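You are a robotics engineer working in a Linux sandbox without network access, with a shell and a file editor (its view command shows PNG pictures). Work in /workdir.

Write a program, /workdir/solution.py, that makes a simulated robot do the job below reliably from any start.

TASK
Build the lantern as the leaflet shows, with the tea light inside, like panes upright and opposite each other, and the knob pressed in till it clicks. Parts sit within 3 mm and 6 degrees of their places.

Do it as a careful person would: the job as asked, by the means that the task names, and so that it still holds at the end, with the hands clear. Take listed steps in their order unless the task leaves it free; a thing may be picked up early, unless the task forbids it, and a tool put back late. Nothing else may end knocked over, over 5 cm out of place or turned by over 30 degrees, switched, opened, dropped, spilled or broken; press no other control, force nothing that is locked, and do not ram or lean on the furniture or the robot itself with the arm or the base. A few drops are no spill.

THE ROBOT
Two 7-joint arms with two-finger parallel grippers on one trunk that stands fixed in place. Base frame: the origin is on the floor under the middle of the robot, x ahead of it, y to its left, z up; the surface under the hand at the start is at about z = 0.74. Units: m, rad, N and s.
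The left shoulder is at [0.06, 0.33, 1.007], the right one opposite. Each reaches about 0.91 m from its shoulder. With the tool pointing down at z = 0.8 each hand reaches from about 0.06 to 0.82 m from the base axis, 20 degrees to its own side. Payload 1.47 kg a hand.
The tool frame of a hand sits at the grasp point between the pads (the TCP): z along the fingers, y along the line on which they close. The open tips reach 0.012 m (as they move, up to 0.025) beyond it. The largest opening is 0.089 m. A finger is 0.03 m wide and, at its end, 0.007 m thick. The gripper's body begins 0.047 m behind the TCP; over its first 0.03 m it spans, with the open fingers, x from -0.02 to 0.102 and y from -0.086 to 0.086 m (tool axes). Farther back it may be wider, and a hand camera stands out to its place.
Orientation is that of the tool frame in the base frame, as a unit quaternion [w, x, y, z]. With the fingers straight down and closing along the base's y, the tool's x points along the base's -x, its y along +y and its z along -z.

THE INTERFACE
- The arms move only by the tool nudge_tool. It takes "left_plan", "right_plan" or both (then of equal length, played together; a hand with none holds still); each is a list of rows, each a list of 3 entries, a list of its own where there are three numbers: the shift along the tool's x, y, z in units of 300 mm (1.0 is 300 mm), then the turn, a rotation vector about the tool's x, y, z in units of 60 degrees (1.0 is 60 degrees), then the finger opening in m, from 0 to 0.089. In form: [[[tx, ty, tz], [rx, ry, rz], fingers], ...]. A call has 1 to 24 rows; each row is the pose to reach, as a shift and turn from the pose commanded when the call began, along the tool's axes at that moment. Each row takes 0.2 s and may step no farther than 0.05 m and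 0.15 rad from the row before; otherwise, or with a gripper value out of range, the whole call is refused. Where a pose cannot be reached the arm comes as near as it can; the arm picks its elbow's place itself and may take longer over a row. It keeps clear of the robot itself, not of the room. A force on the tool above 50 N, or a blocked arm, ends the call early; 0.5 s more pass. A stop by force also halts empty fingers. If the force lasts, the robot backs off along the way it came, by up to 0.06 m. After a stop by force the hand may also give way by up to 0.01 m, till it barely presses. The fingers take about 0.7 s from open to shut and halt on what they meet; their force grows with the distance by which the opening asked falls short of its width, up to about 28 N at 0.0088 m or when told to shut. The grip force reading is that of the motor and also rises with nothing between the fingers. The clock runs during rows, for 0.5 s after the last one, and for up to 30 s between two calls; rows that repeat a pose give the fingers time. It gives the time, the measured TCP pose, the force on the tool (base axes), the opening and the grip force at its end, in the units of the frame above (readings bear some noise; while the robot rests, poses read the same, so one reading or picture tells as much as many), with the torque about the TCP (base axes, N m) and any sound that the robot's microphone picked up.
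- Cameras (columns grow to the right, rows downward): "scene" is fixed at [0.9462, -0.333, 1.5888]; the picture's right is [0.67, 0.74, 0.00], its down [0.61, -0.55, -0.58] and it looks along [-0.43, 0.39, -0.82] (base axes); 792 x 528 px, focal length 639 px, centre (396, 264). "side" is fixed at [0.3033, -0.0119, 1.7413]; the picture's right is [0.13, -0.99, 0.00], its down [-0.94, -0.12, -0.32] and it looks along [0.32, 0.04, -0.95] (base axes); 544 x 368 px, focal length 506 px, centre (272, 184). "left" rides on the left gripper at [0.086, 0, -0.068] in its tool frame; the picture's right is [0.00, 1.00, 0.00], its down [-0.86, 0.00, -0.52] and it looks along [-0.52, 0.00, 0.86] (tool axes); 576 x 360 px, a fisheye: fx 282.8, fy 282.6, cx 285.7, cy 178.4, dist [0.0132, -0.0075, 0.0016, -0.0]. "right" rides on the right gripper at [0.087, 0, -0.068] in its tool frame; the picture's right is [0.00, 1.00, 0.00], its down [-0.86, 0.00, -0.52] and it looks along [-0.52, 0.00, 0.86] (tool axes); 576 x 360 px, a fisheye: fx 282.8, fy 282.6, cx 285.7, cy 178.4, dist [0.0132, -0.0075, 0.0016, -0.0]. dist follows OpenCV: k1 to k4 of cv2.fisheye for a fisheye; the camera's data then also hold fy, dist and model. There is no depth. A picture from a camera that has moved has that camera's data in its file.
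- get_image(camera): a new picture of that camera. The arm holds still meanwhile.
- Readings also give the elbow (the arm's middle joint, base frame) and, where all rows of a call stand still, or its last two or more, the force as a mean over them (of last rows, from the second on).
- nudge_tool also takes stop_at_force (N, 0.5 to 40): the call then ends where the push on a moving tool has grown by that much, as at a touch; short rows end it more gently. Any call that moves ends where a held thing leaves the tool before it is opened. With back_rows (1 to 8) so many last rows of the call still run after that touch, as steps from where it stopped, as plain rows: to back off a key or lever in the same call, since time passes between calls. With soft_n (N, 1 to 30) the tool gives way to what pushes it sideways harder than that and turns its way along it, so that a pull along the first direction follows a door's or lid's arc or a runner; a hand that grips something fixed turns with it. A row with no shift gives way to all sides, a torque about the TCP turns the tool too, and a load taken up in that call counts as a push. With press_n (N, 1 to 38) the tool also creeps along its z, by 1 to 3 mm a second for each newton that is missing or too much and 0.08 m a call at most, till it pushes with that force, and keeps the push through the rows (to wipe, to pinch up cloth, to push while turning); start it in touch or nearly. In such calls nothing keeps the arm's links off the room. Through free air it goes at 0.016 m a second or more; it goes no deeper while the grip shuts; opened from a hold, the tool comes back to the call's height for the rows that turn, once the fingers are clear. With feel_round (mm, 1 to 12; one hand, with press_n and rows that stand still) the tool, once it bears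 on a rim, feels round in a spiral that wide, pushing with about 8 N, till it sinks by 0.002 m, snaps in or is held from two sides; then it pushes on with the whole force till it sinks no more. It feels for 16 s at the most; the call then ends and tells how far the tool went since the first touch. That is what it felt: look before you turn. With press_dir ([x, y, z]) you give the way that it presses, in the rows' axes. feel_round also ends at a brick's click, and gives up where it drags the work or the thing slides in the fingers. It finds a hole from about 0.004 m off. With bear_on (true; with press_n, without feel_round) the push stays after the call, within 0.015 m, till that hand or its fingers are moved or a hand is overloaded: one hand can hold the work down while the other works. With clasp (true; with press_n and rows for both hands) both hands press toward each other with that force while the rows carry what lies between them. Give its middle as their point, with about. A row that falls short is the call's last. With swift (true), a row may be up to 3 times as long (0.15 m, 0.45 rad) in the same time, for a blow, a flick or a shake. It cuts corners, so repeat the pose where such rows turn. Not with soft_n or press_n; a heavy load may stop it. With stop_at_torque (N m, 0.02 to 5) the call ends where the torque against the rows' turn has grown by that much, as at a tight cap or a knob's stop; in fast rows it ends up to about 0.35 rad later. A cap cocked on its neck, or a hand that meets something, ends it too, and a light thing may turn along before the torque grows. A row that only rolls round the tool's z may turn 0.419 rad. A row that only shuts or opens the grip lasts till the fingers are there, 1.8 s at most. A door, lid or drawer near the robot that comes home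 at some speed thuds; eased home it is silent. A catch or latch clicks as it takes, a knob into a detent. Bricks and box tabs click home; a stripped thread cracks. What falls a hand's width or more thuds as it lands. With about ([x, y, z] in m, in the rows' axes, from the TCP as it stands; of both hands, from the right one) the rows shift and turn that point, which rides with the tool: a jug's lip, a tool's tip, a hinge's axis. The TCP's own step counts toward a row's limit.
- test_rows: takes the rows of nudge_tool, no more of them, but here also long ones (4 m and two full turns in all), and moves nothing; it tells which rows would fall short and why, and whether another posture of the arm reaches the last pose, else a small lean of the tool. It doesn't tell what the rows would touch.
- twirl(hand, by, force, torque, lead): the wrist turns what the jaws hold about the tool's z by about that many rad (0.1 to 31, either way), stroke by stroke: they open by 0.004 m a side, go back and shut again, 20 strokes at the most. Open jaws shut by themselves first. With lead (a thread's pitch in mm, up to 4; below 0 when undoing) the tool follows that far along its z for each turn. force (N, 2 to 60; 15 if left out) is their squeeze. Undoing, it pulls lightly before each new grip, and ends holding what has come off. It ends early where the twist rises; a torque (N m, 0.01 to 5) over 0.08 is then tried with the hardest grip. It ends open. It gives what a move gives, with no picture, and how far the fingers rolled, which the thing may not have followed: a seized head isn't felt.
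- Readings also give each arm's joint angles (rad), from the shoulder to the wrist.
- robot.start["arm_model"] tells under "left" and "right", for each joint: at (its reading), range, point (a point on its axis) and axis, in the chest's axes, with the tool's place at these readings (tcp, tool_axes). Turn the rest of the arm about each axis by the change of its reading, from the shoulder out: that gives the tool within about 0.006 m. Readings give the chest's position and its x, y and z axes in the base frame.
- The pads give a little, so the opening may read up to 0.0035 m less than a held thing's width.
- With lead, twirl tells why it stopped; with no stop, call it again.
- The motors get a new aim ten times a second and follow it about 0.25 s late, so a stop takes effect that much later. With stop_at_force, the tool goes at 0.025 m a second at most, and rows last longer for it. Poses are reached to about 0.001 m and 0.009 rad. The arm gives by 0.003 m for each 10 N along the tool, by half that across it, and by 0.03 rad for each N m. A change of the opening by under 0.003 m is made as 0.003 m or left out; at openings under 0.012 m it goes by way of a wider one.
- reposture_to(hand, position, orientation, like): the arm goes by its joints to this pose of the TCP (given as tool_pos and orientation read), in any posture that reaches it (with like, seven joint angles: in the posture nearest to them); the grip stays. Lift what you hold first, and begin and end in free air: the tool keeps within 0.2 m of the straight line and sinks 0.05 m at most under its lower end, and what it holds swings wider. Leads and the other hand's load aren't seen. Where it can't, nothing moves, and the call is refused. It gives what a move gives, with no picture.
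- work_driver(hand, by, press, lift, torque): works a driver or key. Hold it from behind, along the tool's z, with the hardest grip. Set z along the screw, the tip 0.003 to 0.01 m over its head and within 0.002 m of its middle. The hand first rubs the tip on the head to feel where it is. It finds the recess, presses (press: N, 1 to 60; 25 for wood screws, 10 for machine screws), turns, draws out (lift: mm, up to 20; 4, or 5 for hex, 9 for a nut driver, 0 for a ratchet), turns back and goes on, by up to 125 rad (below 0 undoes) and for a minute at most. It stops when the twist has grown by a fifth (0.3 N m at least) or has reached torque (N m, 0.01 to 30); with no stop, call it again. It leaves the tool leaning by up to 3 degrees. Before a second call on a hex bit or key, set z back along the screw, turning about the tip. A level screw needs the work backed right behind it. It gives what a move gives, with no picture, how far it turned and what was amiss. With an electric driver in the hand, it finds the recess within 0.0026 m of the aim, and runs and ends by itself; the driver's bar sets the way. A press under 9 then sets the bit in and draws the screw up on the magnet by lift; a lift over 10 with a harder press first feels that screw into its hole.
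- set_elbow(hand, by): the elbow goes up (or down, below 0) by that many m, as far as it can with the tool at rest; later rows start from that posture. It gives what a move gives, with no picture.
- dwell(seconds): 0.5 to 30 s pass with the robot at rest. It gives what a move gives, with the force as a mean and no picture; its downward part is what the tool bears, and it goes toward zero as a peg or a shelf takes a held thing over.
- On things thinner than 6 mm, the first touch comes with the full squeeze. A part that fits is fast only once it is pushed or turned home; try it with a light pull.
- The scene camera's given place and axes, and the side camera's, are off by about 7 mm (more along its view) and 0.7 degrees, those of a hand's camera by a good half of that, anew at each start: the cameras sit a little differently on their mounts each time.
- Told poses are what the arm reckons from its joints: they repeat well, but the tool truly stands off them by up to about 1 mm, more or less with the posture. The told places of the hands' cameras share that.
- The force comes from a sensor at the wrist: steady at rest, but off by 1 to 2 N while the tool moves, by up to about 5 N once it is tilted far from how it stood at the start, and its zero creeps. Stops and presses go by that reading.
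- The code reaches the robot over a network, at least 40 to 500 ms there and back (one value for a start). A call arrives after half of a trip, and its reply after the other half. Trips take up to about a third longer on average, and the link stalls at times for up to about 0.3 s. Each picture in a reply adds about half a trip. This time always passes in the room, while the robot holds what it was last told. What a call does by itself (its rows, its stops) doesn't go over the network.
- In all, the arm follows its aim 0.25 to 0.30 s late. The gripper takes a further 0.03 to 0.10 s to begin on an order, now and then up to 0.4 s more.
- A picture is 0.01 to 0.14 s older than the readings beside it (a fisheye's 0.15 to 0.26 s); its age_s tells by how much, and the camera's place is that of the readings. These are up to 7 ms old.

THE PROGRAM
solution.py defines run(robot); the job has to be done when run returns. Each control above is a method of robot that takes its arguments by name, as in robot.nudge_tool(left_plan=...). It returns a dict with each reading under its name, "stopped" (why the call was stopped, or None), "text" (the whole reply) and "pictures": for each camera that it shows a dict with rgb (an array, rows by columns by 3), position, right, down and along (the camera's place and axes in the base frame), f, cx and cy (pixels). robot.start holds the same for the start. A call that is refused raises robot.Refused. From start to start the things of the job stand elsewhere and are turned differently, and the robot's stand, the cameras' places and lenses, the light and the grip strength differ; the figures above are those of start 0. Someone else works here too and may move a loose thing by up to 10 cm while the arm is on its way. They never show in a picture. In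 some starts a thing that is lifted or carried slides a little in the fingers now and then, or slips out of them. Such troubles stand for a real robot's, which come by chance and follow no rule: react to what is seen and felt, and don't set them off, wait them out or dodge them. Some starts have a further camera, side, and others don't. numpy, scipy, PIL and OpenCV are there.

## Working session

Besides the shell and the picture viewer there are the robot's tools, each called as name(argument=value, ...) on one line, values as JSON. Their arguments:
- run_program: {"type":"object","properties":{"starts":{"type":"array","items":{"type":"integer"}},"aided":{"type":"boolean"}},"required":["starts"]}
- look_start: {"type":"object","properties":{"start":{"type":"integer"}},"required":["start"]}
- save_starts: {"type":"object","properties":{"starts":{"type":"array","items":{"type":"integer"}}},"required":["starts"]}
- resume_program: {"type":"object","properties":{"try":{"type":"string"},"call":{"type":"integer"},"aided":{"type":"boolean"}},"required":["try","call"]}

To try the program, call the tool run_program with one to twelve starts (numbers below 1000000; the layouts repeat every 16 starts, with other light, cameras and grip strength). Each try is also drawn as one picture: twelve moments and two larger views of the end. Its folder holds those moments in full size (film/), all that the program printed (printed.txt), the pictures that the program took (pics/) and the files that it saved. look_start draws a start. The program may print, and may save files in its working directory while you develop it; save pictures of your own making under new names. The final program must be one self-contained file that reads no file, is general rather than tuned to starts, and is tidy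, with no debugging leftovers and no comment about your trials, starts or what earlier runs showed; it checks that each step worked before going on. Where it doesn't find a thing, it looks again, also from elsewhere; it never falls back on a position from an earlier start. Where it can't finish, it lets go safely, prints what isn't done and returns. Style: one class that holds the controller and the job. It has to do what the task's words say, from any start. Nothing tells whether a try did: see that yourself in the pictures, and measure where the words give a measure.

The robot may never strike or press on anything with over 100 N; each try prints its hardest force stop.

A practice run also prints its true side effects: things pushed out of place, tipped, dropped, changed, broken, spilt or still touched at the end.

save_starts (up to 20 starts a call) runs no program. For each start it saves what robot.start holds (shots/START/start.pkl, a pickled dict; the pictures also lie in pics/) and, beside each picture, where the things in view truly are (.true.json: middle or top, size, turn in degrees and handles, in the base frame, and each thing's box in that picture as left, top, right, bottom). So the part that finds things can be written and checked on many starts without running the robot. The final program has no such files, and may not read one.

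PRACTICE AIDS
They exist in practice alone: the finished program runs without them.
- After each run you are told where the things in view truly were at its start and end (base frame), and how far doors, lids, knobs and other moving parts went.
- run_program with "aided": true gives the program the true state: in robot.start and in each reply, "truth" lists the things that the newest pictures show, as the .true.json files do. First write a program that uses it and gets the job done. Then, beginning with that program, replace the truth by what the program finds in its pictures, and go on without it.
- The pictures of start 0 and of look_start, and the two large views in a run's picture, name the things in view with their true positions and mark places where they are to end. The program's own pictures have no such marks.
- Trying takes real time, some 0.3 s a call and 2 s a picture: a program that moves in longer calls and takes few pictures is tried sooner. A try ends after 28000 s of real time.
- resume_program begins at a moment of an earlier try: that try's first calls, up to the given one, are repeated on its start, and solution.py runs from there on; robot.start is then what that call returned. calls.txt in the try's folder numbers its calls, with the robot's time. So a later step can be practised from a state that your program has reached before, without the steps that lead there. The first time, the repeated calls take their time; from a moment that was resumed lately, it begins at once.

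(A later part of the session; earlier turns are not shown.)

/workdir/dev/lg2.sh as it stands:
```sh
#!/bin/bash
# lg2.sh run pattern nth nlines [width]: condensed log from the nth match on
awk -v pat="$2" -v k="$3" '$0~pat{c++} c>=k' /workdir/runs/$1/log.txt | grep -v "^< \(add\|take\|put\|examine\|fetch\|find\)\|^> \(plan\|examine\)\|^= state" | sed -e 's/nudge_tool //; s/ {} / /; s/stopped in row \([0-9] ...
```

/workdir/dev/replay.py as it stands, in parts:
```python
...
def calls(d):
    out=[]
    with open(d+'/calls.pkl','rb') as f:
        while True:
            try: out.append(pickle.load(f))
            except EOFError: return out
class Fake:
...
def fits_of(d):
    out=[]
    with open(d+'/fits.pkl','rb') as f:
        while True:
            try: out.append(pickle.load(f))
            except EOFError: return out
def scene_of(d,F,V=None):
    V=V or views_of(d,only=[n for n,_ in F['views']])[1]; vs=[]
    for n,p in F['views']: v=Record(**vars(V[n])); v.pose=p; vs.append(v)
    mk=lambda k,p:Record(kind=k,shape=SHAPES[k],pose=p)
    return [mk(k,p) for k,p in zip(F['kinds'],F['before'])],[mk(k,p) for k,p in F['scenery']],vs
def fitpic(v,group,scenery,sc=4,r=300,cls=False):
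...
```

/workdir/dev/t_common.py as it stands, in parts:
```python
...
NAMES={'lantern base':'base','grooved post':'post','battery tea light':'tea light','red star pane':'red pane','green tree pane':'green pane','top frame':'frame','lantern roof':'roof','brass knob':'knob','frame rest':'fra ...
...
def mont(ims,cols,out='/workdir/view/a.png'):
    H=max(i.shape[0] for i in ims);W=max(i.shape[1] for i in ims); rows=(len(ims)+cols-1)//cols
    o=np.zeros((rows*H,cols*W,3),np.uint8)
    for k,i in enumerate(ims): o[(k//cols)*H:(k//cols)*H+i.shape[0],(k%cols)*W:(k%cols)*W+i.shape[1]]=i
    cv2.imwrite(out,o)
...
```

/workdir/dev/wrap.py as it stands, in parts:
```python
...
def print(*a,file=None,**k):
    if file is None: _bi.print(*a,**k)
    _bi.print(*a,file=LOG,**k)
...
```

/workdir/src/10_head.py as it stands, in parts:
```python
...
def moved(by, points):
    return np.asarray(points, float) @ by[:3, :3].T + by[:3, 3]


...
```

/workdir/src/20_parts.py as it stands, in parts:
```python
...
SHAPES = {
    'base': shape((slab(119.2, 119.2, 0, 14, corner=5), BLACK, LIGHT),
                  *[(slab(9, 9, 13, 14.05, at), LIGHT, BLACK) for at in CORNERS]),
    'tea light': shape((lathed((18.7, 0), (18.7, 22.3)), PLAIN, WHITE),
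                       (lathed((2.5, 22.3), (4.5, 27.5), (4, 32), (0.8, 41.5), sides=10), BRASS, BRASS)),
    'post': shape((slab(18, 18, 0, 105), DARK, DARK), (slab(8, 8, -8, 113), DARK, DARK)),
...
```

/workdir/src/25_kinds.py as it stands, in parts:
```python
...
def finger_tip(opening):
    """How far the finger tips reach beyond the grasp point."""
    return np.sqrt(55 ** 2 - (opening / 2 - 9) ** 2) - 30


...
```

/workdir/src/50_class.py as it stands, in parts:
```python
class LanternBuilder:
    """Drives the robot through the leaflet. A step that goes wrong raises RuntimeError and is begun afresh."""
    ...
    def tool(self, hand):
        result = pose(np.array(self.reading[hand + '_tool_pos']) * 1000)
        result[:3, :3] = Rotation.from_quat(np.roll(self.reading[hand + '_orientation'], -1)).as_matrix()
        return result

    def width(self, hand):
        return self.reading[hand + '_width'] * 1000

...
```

```bash
cd /workdir/dev; cat > track.py <<'E'
# track.py RUN name [thr]: true pose changes of a thing over the run
from replay import *
d='/workdir/runs/'+sys.argv[1]; C=calls(d); thr=float(sys.argv[3]) if len(sys.argv)>3 else 1.5; last=None
for n,(name,kw,r) in enumerate(C):
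    if isinstance(r,str): continue
    for t in r.get('truth') or []:
        if sys.argv[2] in t['name']:
            s=np.r_[np.array(t['centre'])*1000,t.get('tilt') or 0]
            if last is None or abs(s-last).max()>thr: print(n,s,t['yaw']); last=s
E
python track.py 024_start79 "tea light"; python track.py 024_start77 "lantern base"; cd ..; dev/lg2.sh 024_start79 "> put .*tea" 1 32 150; cd dev; python knobs.py 024_start76 | cut -c1-100 | head -24
```

```text
0 [526. -91. 760.   0.] 161.0
78 [525. -91. 796.   0.] 160.0
79 [480.  96. 794.   0.] -161.0
84 [480.  96. 776.   1.] -161.0
88 [481.  97. 772.   0.] -161.0
89 [481.  97. 779.   0.] -161.0
92 [480.  96. 783.  11.] -161.0
94 [480.  97. 772.  11.] -161.0
95 [477.  97. 770.  17.] -160.0
336 [478.  97. 769.  15.] -160.0
0 [522.  43. 747.   0.] -131.0
92 [528.  73. 747.   0.] -128.0
> put ['right', 'tea light']
#79 right n=12 p=[479.8 96.3 808.5] w=37.2 F=[-0.5, -0.2, -0.1] 
#80 left n=24 p=[341.6 190.4 1116.9] w=88.8 F=[-0.1, -0.6, 0.1] 
#81 left n=18 p=[251.2 96.9 906.2] w=88.8 F=[-0.4, -0.5, 0.4] 
#82 #83  fit base v=1 q=0.93 at [479.26 95.95 740.08] ERR [-0.74 -0.04 0.1] yaw 0.0 tilt 0.0/0
 fit base v=1 q=0.73 at [479.6 96.58 738.42] ERR [-0.4 0.59 -1.56] yaw -0.0 tilt 0.1/0
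 fit tea light v=2 q=0.53 at [478.59 95.93 775.49] ERR [-1.61 -1.1 1.24] yaw 9.1 tilt 0.6/0
 fit tea light v=2 q=0.54 at [478.68 95.81 776.6] ERR [-3.09 -1.11 2.28] yaw 9.2 tilt 4.9/0
 fit tea light v=2 q=0.53 at [478.42 96.02 775.12] ERR [-0.96 -1.09 0.86] yaw 9.1 tilt 1.7/0
 fit tea light v=2 q=0.54 at [478.56 95.94 775.31] ERR [-1.4 -1.1 1.06] yaw 9.1 tilt 0.2/0
 fit tea light v=2 q=0.41 at [480.69 95.81 773.68] ERR [-0.96 -1.19 -0.63] yaw 9.1 tilt 4.6/0
 fit tea light v=2 q=0.54 at [478.67 96.02 775.05] ERR [-1.27 -1.06 0.8] yaw 9.1 tilt 0.3/0
 fit tea light v=2 q=0.12 at [479.46 96.03 761.62] ERR [-0.63 -1. -12.63] yaw 9.1 tilt 0.3/0
 fit tea light v=2 q=0.11 at [480.17 96.12 759.16] ERR [-3.16 -0.84 -15.36] yaw 9.4 tilt 9.2/0
 fit tea light v=2 q=0.20 at [472.22 95.97 760.04] ERR [-2.92 -1.27 -14.79] yaw 9.8 tilt 13.6/0
#84 right n=5 p=[480.3 96. 790.2] w=36.9 F=[-0.4, 0.0, 0.2] 
#85 right n=4 p=[481.1 97.1 789.9] w=36.9 F=[-0.4, 0.1, -0.2] 
#86 right n=4 p=[480.9 95.9 790.4] w=36.9 F=[-0.3, 0.1, 0.2] 
#87 right n=4 p=[480.9 96.8 790.2] w=36.9 F=[-0.2, -0.1, 0.0] 
#88 right n=14 {saf8} p=[480.7 97. 786.5] w=36.9 F=[-0.7, -0.5, -0.2] STOP7
height 8.3
#89 right n=2 p=[480.9 96.8 793.1] w=36.9 F=[-0.3, -0.1, -0.3] 
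#90 #91  fit base v=1 q=0.90 at [479.4 96.21 740.15] ERR [-0.6 0.21 0.18] yaw -0.0 tilt 0.0/0
 fit base v=1 q=0.69 at [479.8 96.81 738.56] ERR [-0.22 0.82 -1.42] yaw 0.2 tilt 0.1/0
 fit tea light v=2 q=0.34 at [481.04 96.44 757.37] ERR [-0.61 -0.49 -0.89] yaw 9.2 tilt 1.8/0
 fit tea light v=2 q=0.37 at [482.89 96.81 755.67] ERR [0.77 -0.2 -2.61] yaw 9.2 tilt 3.1/0
 fit tea light v=2 q=0.38 at [477.01 96.54 760.31] ERR [-3.4 -0.41 2.05] yaw 9.2 tilt 1.6/0
 fit tea light v=2 q=0.38 at [482.49 96.7 755.75] ERR [0.41 -0.34 -2.52] yaw 9.3 tilt 3.0/0
 fit tea light v=2 q=0.35 at [482.27 96.69 755.98] ERR [-0.15 -0.33 -2.32] yaw 9.3 tilt 3.9/0
 fit tea light v=2 q=0.46 at [474.99 96.42 754.69] ERR [-1.95 -0.58 -3.96] yaw 9.7 tilt 11.3/0
 fit tea light v=2 q=0.33 at [472.39 96.24 755.09] ERR [-5.27 -0.88 -3.43] yaw 9.5 tilt 9.3/0
 fit tea light v=2 q=0.16 at [484.98 95.7 743.97] ERR [-1.54 -1.08 -15.03] yaw 10.2 tilt 15.4/0
== 024_start76
  > put ['righ
     365 rel [ 0.  0. 28.] tilt 1 yaw 94.0
     369 sink [459.8 -45.4 925.7] [-6.1, 2.5, 3.6] w17.9 lean 81 
     370 6 [459.8 -45.3 925.7] [-6.1, 2.6, 6.5] w17.9 lean 81 
     371 11 [459.6 -45.2 924.9] [-6.8, 2.7, 10.4] w17.9 lean 81 
     372 2 [459.7 -45.  926.7] [-5.7, 2.5, 2.9] w17.9 lean 81 
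     373 rel [0. 1. 6.] tilt 5 yaw 93.0
     376 rel [0. 1. 5.] tilt 5 yaw 93.0
     379 sink [460.9 -45.7 925.4] [-5.6, 2.3, 4.0] w17.9 lean 81 
     380 6 [461.6 -45.9 925.5] [-6.0, 2.6, 4.2] w17.9 lean 81 
     381 11 [461.1 -45.4 924.8] [-6.4, 2.6, 10.1] w17.9 lean 81 
     382 2 [460.2 -46.  926.6] [-5.5, 2.7, 2.8] w17.9 lean 81 
     383 rel [0. 2. 6.] tilt 5 yaw 87.0
     386 rel [0. 2. 5.] tilt 5 yaw 87.0
     387 rel [0. 2. 6.] tilt 5 yaw 87.0
     391 sink [461.  -47.1 925.5] [-5.7, 2.7, 3.9] w17.9 lean 81 
     392 6 [461.  -47.1 925.5] [-5.9, 2.7, 6.3] w17.9 lean 81 
     393 11 [461.2 -47.1 924.9] [-6.7, 2.8, 10.4] w17.9 lean 81 
     394 2 [461.1 -46.8 927.1] [-5.8, 2.5, 2.6] w17.9 lean 81 
     395 rel [0. 2. 5.] tilt 5 yaw 90.0
     398 rel [0. 2. 6.] tilt 5 yaw 90.0
     404 sink [461.8 -45.6 925.5] [-5.8, 2.4, 4.3] w17.9 lean 81 
     405 6 [461.7 -45.6 925.5] [-5.6, 2.4, 4.5] w17.9 lean 81 
```

```bash
cd /workdir; dev/lg2.sh 024_start77 "> put .*post" 1 42 170; dev/lg2.sh 024_start76 "> put .*knob" 1 22 150; cd dev; cat > t8.py <<'E'
from replay import *
d='/workdir/runs/024_start79'; F=fits_of(d)
ims=[]
for n in (83,91,96):
    fs=[f for f in F if f['n']==n and f['kinds']==['tea light']]
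    if not fs: continue
    f=max(fs,key=lambda f:f['q']) if n>83 else fs[0]
    g,sc,vs=scene_of(d,f); g[0].pose=f['after'][0]
    for v in vs: ims.append(fitpic(v,g,sc,4,200))
mont(ims[::2]+ims[1::2],len(ims)//2)
E
python t8.py
```

```text
> put ['left', 'post']
#84 left n=10 p=[581.1 47.6 881.7] w=18.0 F=[-0.1, 0.3, 0.2] 
#85 right n=20 p=[660.5 -90.8 889.8] w=88.8 F=[0.1, -0.9, 0.1] 
#86 #87  fit base+ v=1 q=0.91 at [521.95 43.16 739.7] ERR [-0.05 0.17 -0.28] yaw 0.4 tilt 0.1/0
 fit base+ v=1 q=0.74 at [521.78 42.65 739.51] ERR [-0.22 -0.35 -0.46] yaw -0.2 tilt 0.0/0
 fit post v=2 q=0.64 at [581.3 47.58 765.6] ERR [0.98 0.02 11.06] yaw 0.7 tilt 2.2/2
#88 left n=2 p=[584.6 51.1 881.2] w=18.0 F=[-0.6, -0.1, 1.5] 
#89 left n=4 p=[583.3 51.7 881.3] w=18.0 F=[-0.1, 0.3, 2.4] 
#90 left n=4 p=[584.3 51.4 881.3] w=18.0 F=[-0.8, 0.4, 3.6] 
#91 left n=4 p=[585.7 50.1 885.1] w=7.9 F=[-0.3, 0.5, 7.5] 
Setback: the post slipped out of the fingers.
> survey []
#92 left n=20 p=[368.4 538.6 1058.2] w=7.9 F=[-0.1, -0.5, -0.2] 
#93 right n=20 p=[369.7 -539.8 1060.4] w=88.8 F=[0.2, 0.3, 0.1] 
#94 left n=21 p=[598.4 33.8 1044.1] w=88.8 F=[0.1, -0.2, 0.2] ['heard: thud']
#95 #96 left n=18 p=[602.2 151.8 952.3] w=88.8 F=[0.0, -0.2, 0.2] 
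#97 #98 left n=11 p=[501.8 114. 951.8] w=88.8 F=[-0.3, -0.1, 0.1] 
#99 #100 left n=24 p=[505.4 21.9 952.7] w=88.8 F=[0.1, -0.1, 0.4] 
#101 left n=15 p=[502.3 -23.8 952.2] w=88.8 F=[0.0, 0.0, -0.2] 
#102 #103 left n=7 p=[508. -84.5 1007.2] w=88.8 F=[0.0, 0.1, -0.2] 
#104 > find_lantern []
 fit base+ v=5 q=0.05 at [531.78 43.36 739.75] ERR [3.78 -29.64 -0.23] yaw 0.4 tilt 0.1/0
 fit base+ v=5 q=0.05 at [531.78 43.36 739.75] ERR [3.78 -29.64 -0.23] yaw 0.4 tilt 0.1/0
 fit base+ v=5 q=0.29 at [510.89 87.22 739.69] ERR [-17.11 14.21 -0.28] yaw 0.6 tilt 0.0/0
 fit base+ v=5 q=0.29 at [510.88 87.23 739.69] ERR [-17.12 14.23 -0.28] yaw 0.6 tilt 0.0/0
 fit base+ v=5 q=0.28 at [545.3 60.9 739.68] ERR [17.3 -12.11 -0.29] yaw 0.5 tilt 0.0/0
 fit frame v=5 q=0.92 at [464.02 250.92 753.74] ERR [0.01 0.91 0.24] yaw -0.3 tilt 0.2/0
 fit post v=5 q=0.94 at [671.03 216.74 756.1] ERR [0.19 0.83 0.6] yaw -90.1 tilt 0.2/0
 fit roof v=5 q=0.93 at [552.07 -106.12 746.67] ERR [0.11 0.78 0.69] yaw 0.2 tilt 0.5/0
 fit post block v=5 q=0.87 at [670.95 216.36 739.79] moved [-0.49 0.07 -1.74] turned [-0.3 -0.57 0.07]
> take_stock []
 fit post v=4 q=0.94 at [673.22 320.38 755.84] ERR [0.11 0.57 0.34] yaw -90.4 tilt 0.2/0
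 fit post v=4 q=0.41 at [652.72 263.54 755.28] ERR [-19.78 -4.48 -0.22] yaw -157.0 tilt 0.5/0
 fit post v=5 q=0.33 at [635.69 257.41 757.82] ERR [-36.1 -10.76 2.32] yaw -162.1 tilt 0.3/0
 fit post v=5 q=0.17 at [355.03 -4.89 758.11] ERR [-317.72 -168.82 -56.34] yaw 119.4 tilt 97.1/0
 fit post v=5 q=0.09 at [316.83 1.56 744.19] ERR [-335.48 -165.38 -63.35] yaw -75.2 tilt 89.5/0
 fit post v=5 q=0.19 at [352.05 16.92 749.84] ERR [-319. -146.58 -57.97] yaw 89.4 tilt 89.8/0
 fit post v=5 q=0.27 at [785.6 -166.23 792.08] ERR [74.6 -348.95 -8.97] yaw 115.6 tilt 82.4/0
 fit post v=5 q=0.23 at [788.93 -165.68 789.83] ERR [75.37 -351.09 -21.28] yaw 173.7 tilt 93.4/0
 fit post v=5 q=0.12 at [440.39 239.8 761.08] ERR [-179.59 -21.35 -44.97] yaw 107.0 tilt 87.9/0
 fit post v=5 q=0.16 at [472.39 191.5 799.31] ERR [-212.08 18.31 -35.93] yaw -62.2 tilt 121.3/0
 fit post v=4 q=0.33 at [830.51 -179.28 767.32] ERR [119.97 -369.25 -17.97] yaw 100.9 tilt 64.4/0
> put ['right', 'knob']
#362 right n=24 p=[459.6 -48.4 977.9] w=17.9 F=[-5.7, 2.5, 2.9] 
#363 right n=5 p=[459.9 -47.6 948.2] w=17.9 F=[-5.9, 2.3, 3.1] 
#364 left n=20 p=[549.5 9.5 1083.8] w=89.0 F=[-0.4, -0.3, 0.0] 
#365 #366  fit base+ v=1 q=0.36 at [461.07 -60.95 738.63] ERR [0.09 4.06 -1.35] yaw 1.0 tilt 0.1/0
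 fit base+ v=1 q=0.60 at [461.13 -65.86 738.64] ERR [0.14 -0.83 -1.34] yaw 0.4 tilt 0.3/0
 fit roof v=2 q=0.71 at [461.9 -62. 864.2] ERR [-0.16 2.87 -1.78] yaw -0.3 tilt 0.6/0
 fit knob v=2 q=0.26 at [461.94 -64.27 927.79] ERR [-0. 0.53 -0.22] yaw 4.2 tilt 1.3/1
 fit knob v=2 q=0.25 at [462.47 -67.42 928.8] ERR [0.31 -1.35 0.74] yaw 4.1 tilt 6.9/1
 fit knob v=2 q=0.28 at [461.53 -60.78 926.43] ERR [-0.28 3.02 -1.66] yaw 4.2 tilt 7.8/1
 fit knob v=2 q=0.08 at [462.21 -64.24 924.62] ERR [0.2 0.69 -3.38] yaw 4.2 tilt 0.4/1
 fit knob v=2 q=0.13 at [462.22 -66.83 922.46] ERR [0.04 -0.55 -5.63] yaw 4.1 tilt 8.3/1
 fit knob v=2 q=0.23 at [461.64 -61.08 926.7] ERR [-0.18 2.59 -1.4] yaw 4.2 tilt 8.6/1
 fit knob v=2 q=0.04 at [462.28 -64.53 916.06] ERR [0.25 0.44 -11.94] yaw 4.1 tilt 0.2/1
 fit knob v=2 q=0.06 at [464.26 -72.87 917.15] ERR [1.91 -5.79 -11.1] yaw 4.1 tilt 13.5/1
 fit knob v=2 q=0.28 at [461.48 -60.19 926.17] ERR [-0.32 3.45 -1.93] yaw 4.2 tilt 8.8/1
#367 right n=6 p=[460.1 -45.1 927.8] w=17.9 F=[-5.8, 2.4, 3.6] 
#368 right n=4 p=[459.8 -45.1 928.2] w=17.9 F=[-5.8, 2.4, 3.3] 
#369 right n=9 {saf3} p=[459.8 -45.4 925.7] w=17.9 F=[-6.1, 2.5, 3.6] STOP4
#370 right n=6 {'press_n': 6} p=[459.8 -45.3 925.7] w=17.9 F=[-6.1, 2.6, 6.5] 
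#371 right n=6 {'press_n': 11} p=[459.6 -45.2 924.9] w=17.9 F=[-6.8, 2.7, 10.4] 
#372 right n=6 {'press_n': 2} p=[459.7 -45. 926.7] w=17.9 F=[-5.7, 2.5, 2.9] 
```

View /workdir/view/a.png

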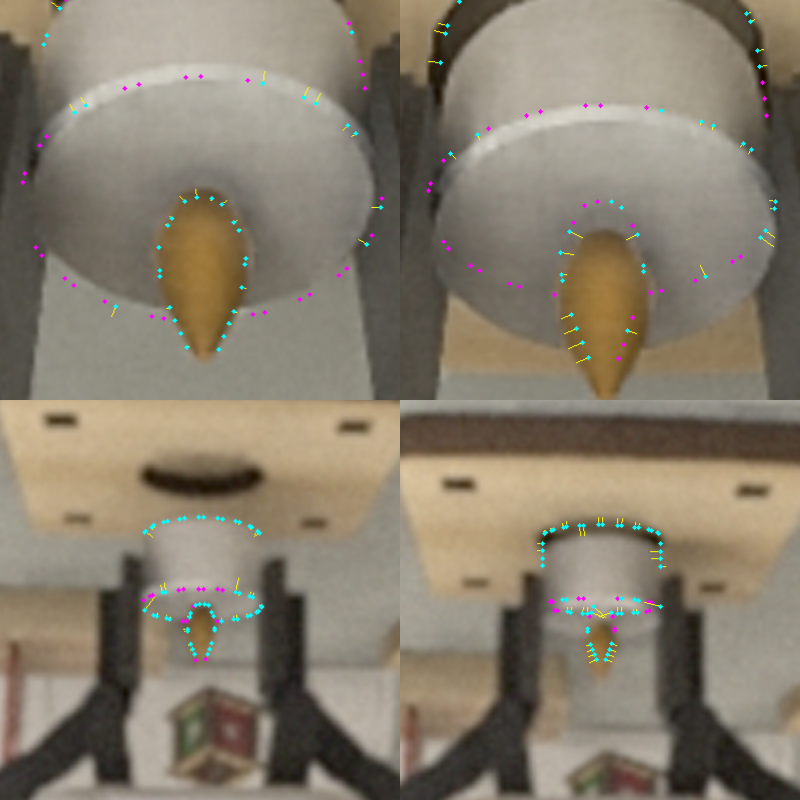

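```bash
cd /workdir/dev; cat > t9.py <<'E'
# for each carry: grasp depth (part above the finger tips), true slide over time, slip
from replay import *
import re
INV={v:k for k,v in NAMES.items()}
for d in sorted(glob.glob('/workdir/runs/02[134]_*')):
    st=int(d.split('start')[1])
    C=calls(d); L=open(d+'/log.txt').read().split('\n'); b=LanternBuilder(Fake(C[0][2])); out=[]; cur=None
    for i,l in enumerate(L):
        m=re.match(r"> take \['(.*)'\]",l)
        if m: cur=dict(kind=m[1],shut=None,rel=None,s=[])
        if cur is None: continue
        m=re.match(r'#(\d+) ',l)
        if m:
            n=int(m[1]); name,kw,r=C[n]
            if isinstance(r,str): continue
            if name=='nudge_tool':
                b.reading=r; h='left' if 'left_plan' in kw else 'right'
                if cur['shut'] is None and kw[h+'_plan'][0][2]==0: cur.update(shut=n,h=h,t0=r['t'])
                elif cur['shut'] and h==cur['h'] and (kw[h+'_plan'][0][2]>0 or 'stop_at_force' in kw):
                    if cur['s'] and max(x[1] for x in cur['s'])>4: out.append(f"{cur['kind'].split()[-1]} d{cur['d']:.0f} slide "+','.join(f'{x[1]:.0f}@{x[0]:.0f}s' for x in cur['s']))
                    cur=None; continue
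            if cur['shut']:
                T=b.tool(cur['h']); c=[np.array(t['centre'])*1000 for t in r.get('truth') or [] if t['name']==INV[cur['kind']]]
                if c:
                    p=min(c,key=lambda p:norm(p-T[:3,3])); rel=moved(inv(T),p)
                    if cur['rel'] is None: cur['rel']=rel; cur['d']=finger_tip(b.width(cur['h']))-rel[2]+(SHAPES[cur['kind']].high-SHAPES[cur['kind']].middle)[2]
                    s=norm(rel-cur['rel'])
                    if s<80 and (not cur['s'] or abs(s-cur['s'][-1][1])>2): cur['s'].append((r['t']-cur['t0'],s))
        if 'slipped' in l and cur and cur['shut']:
            out.append(f"{cur['kind'].split()[-1]} d{cur.get('d',-1):.0f} OUT@{b.reading['t']-cur['t0']:.0f}s w{b.width(cur['h']):.0f} "+','.join(f'{x[1]:.0f}@{x[0]:.0f}s' for x in cur['s'])); cur=None
    print(d[-11:],f'L{st%16}',' | '.join(out))
E
python t9.py | sed 's/slide 0@0s,/slide /g'
```

```text
021_start54 L6 
021_start57 L9 post d39 OUT@5s w0 0@0s | pane d33 slide 17@2s | pane d32 slide 6@7s | pane d32 slide 4@8s | frame d7 OUT@5s w0 0@0s
021_start58 L10 pane d33 slide 5@8s
021_start63 L15 post d40 slide 10@2s | pane d31 slide 7@7s
023_start63 L15 frame d6 OUT@86s w0 0@0s,35@86s
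023_start64 L0 
023_start65 L1 
023_start66 L2 
023_start69 L5 
023_start74 L10 base d6 OUT@4s w0 0@0s | base d7 OUT@4s w0 0@0s
024_start72 L8 post d39 OUT@4s w0 0@0s
024_start73 L9 
024_start74 L10 post d40 OUT@6s w0 0@0s | pane d33 slide 14@2s | pane d33 slide 14@2s
024_start75 L11 pane d31 slide 11@8s
024_start76 L12 roof d14 OUT@4s w0 0@0s
024_start77 L13 post d39 OUT@16s w8 0@0s,28@5s,32@16s | post d68 OUT@6s w0 0@0s | pane d30 slide 8@6s
024_start78 L14 pane d34 OUT@5s w0 0@0s
024_start79 L15 post d40 slide 16@2s | pane d32 slide 5@7s | frame d7 OUT@2s w2 0@0s,36@2s
```

```bash
cd /workdir/dev; cat > t8.py <<'E'
from replay import *
d='/workdir/runs/024_start76'; F=[f for f in fits_of(d) if f['n']==366]
ims=[]
f=F[0]; g,sc,vs=scene_of(d,f); print(f['q'],f['before'][0][:3,3],f['after'][0][:3,3])
g[0],g[-1]=g[-1],g[0]
ims.append(fitpic(vs[0],g,sc,2,350))
f=[f for f in F if f['kinds']==['knob']][0]; g,sc,vs=scene_of(d,f)
for v in vs: ims.append(fitpic(v,g+[t for t in sc if t.kind=='roof'],sc,5,350))
mont(ims,3)
E
python t8.py; sed -n 140,280p ../src/30_vision.py
```

```text
0.35986159169550175 [461.05 -62.98 740.  ] [461.07 -60.95 738.63]
        for thing, start in zip(group, starts):
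            thing.pose = centre @ start
    if mount is not None:
        mount[:] = mount @ pose(state[7:10], state[10:])
    return support.sum() / (len(support) + 4)


def visible(view, points, scenery):
    sight = points - view.pose[:3, 3]
    return in_picture(view, project(view, points)) & (
        cast(scenery + view.rig, view.pose[:3, 3], unit(sight))[0] > norm(sight, axis=1) - 1)


def filling(thing, scenery, views):
    """The share of a thing's visible skin that has the colour it should have, and how much of its skin shows in all."""
    chosen = np.flatnonzero(thing.shape.tints < PLAIN)[:250]
    points, total, count = moved(thing.pose, thing.shape.skin[chosen]), 0.0, 1.0
    for view in views:
        facing = -(unit(points - view.pose[:3, 3]) * (thing.shape.normals[chosen] @ thing.pose[:3, :3].T)).sum(1)
        weight = np.clip(facing, 0, 1) * visible(view, points, scenery + [thing])
        total += weight @ look_up(view.belief, project(view, points), thing.shape.tints[chosen])
        count += weight.sum()
    return total / count, count / len(chosen)


def carve(views, known, height, step=4.0):
    """For each material and each cell over the table that the known things don't hide: how well all views agree on it."""
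    low, high = (340, -560, TABLE + 2), (860, 660, TABLE + height)
    cells = np.stack(np.meshgrid(*[np.arange(a, b, step, np.float32) for a, b in zip(low, high)], indexing='ij'), -1)
    points = cells.reshape(-1, 3)
    total, count = np.zeros((len(points), PLAIN), np.float32), np.zeros(len(points), np.float32)
    for view in views:
        shown = np.stack([cv2.dilate(view.belief[..., k], np.ones((3, 3))) for k in range(PLAIN)], -1)
        evidence = np.log(np.minimum(shown + 0.2 * (1 - view.belief[..., PLAIN:BLACK]) + 0.02, 1))
        rays = rays_of(view, 3.0 * np.stack(np.indices(view.hidden[::3, ::3].shape)[::-1], -1))
        depth = ndimage.minimum_filter(cast(known, view.pose[:3, 3], rays.reshape(-1, 3))[0].reshape(rays.shape[:2]), 2)
        ranges = norm(points - view.pose[:3, 3], axis=1)
        near = np.flatnonzero(ranges < 600)
        pixels = project(view, points[near])
        seen = in_picture(view, pixels, 1) & ~look_up(view.hidden, pixels) & (ranges[near] < look_up(depth, pixels / 3))
        total[near[seen]] += look_up(evidence, pixels[seen])
        count[near[seen]] += 1
    agreement = np.exp(total / np.maximum(count, 1)[:, None]) * (count[:, None] >= 2)
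    return Record(points=points, agreement=agreement, size=np.array(cells.shape[:3]), low=np.array(low), step=step)


def outline_scores(form, poses, views):
    """For many poses of a shape: how well its outline parts its own colour from the rest in the views."""
    probes, total, count = form.probes, 0.0, 25.0
    colours = probes[:, 15].astype(int)
    for view in views:
        eye = np.einsum('hji,hj->hi', poses[:, :3, :3], view.pose[:3, 3] - poses[:, :3, 3])
        first, second = (eye @ n.T > (n * probes[:, 6:9]).sum(1) for n in (probes[:, 9:12], probes[:, 12:15]))
        rows, columns = np.nonzero(np.where(probes[:, 16] > 0, first, first != second) & (norm(eye, axis=1) < 620)[:, None])
        inner, outer = (project(view, (probes[:, k:k + 3] @ poses[:, :3, :3].transpose(0, 2, 1))[rows, columns]
                                + poses[rows, :3, 3]) for k in (0, 3))
        seen = in_picture(view, outer, 1) & ~look_up(view.hidden, inner)
        own = look_up(view.belief, inner, colours[columns])
        total += np.bincount(rows, seen * own * (1 - 0.9 * look_up(view.belief, outer, colours[columns])), len(poses))
        count += np.bincount(rows, seen, len(poses))
    return total / count


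def propose(space, form, attitudes):
    """Poses at which a shape lies within carved space; attitudes are (turn, height of its origin or None)."""
    tints = [tint for tint in np.unique(form.tints)[::-1] if tint < PLAIN]
    strides = np.array([space.size[1] * space.size[2], space.size[2], 1])
    seeds = np.flatnonzero(space.agreement[:, tints[0]] > 0.3)
    cells, poses, scores = np.stack(np.unravel_index(seeds, space.size), 1), [np.zeros((0, 4, 4))], [[]]
    for turn, height in attitudes:
        skin, shown = moved(turn, form.skin), form.normals @ turn[2, :3] > -0.5
        own = np.flatnonzero(shown & (form.tints == tints[0]))
        crown = own[norm((skin[own] - (*skin.mean(0)[:2], skin[own, 2].max() - 7)) * (0.1, 0.1, 1), axis=1).argmin()]
        inner = np.concatenate([np.flatnonzero(shown & (form.tints == tint))[:50 // len(tints)] for tint in tints])
        origins = space.points[seeds] - skin[crown]
        if height is None:
            chosen = np.flatnonzero(origins[:, 2] + skin[:, 2].min() > TABLE - 5)
            chosen = chosen[::len(chosen) * len(attitudes) // 600000 + 1]
        else:
            chosen = np.flatnonzero(abs(origins[:, 2] - height) <= space.step / 2)
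            origins[:, 2] = height
        at = cells[chosen, None] + ((skin[inner] - skin[crown]) / space.step).round().astype(int)
        score = space.agreement[np.clip(at, 0, space.size - 1) @ strides, form.tints[inner]].mean(1)
        poses.append(np.tile(turn, ((score > 0.25).sum(), 1, 1)))
        poses[-1][:, :3, 3] = origins[chosen[score > 0.25]]
        scores.append(score[score > 0.25])
    scores = np.concatenate(scores)
    return np.concatenate(poses)[np.argsort(-scores - 0.25 * np.random.default_rng(0).random(len(scores)))[:20000]]


def best_poses(form, poses, views, count, jitter):
    """The few distinct poses that suit the views best, each improved by random trials of the given size."""
    draw, scores, result = np.random.default_rng(0), outline_scores(form, poses, views), []
    middles = poses[:, :3, :3] @ form.middle + poses[:, :3, 3]
    while len(result) < count and len(scores) and scores.max() > 0.08:
        best = poses[scores.argmax()]
        scores[norm(middles - moved(best, form.middle), axis=1) < 14] = 0
        for size in (1, 0.7, 0.4):
            steps = np.r_[np.zeros((1, 6)), draw.normal(size=(50, 6))] * jitter * size
            trials, middle = np.tile(np.eye(4), (len(steps), 1, 1)), pose(moved(best, form.middle))
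            trials[:, :3, :3], trials[:, :3, 3] = Rotation.from_rotvec(steps[:, 3:], degrees=True).as_matrix(), steps[:, :3]
            trials = middle @ trials @ inv(middle) @ best
            marks = outline_scores(form, trials, views)
            best = trials[marks.argmax()]
        result.append((marks.max(), best))
    return [best for _, best in sorted(result, key=lambda entry: -entry[0])]


def groove_turn(post, scenery, views):
    """The turn about a post's length that brings its own x and y onto its two grooved faces, and how sure that is."""
    across, heights, marks = np.arange(-6.5, 6.6, 0.5), np.arange(8, 100, 4.0), np.zeros(4)
    face = np.stack(np.broadcast_arrays(9.0, across, heights[:, None]), -1)
    for view, side in itertools.product(views, range(4)):
        frame = post.pose @ yawed(90 * side)
        points = moved(frame, face)
        sight = moved(inv(frame), view.pose[:3, 3]) - (9, 0, 70)
        clear = visible(view, points[:, 3::10].reshape(-1, 3), scenery).reshape(len(heights), -1).all(1)
        pixels = project(view, points[clear])
        if clear.sum() >= 8 and sight[0] > 0.15 * norm(sight):
            profile = np.log(np.maximum(sample(view.image, pixels), 0) + 0.05)
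            flanks = profile[:, :5].mean(1, keepdims=True) + profile[:, -5:].mean(1, keepdims=True)
            stripe = norm(np.median(profile[:, 8:-8] - flanks / 2, 0), axis=1).max()
            width = norm(pixels[:, -1] - pixels[:, 0], axis=1).mean()
            marks[side] += np.clip(np.log(stripe / 0.25 + 1e-3), -1, 1) * min(1, width / 16) ** 2
    pairs = marks + np.roll(marks, -1)
    return 90 * pairs.argmax(), pairs.max() - np.sort(pairs)[-2]


def upside_down(pane, scenery, views):
    """Whether a pane's motif points down. Star and tree are both open beside their foot and solid beside their tip."""
    marks = []
    for height in (36, 68):
        points = moved(pane.pose, [(x, 0, z) for x in (-10.5, -9.5, 9.5, 10.5) for z in (height - 0.7, height + 0.7)])
        marks.append(sum(np.mean(visible(view, points, scenery) * (look_up(view.belief, project(view, points), pane.shape.tints[0]) - 0.5))
                         * abs(unit(view.pose[:3, 3] - points[0]) @ pane.pose[:3, 1]) for view in views))
    return marks[0] > marks[1] + 0.15
```

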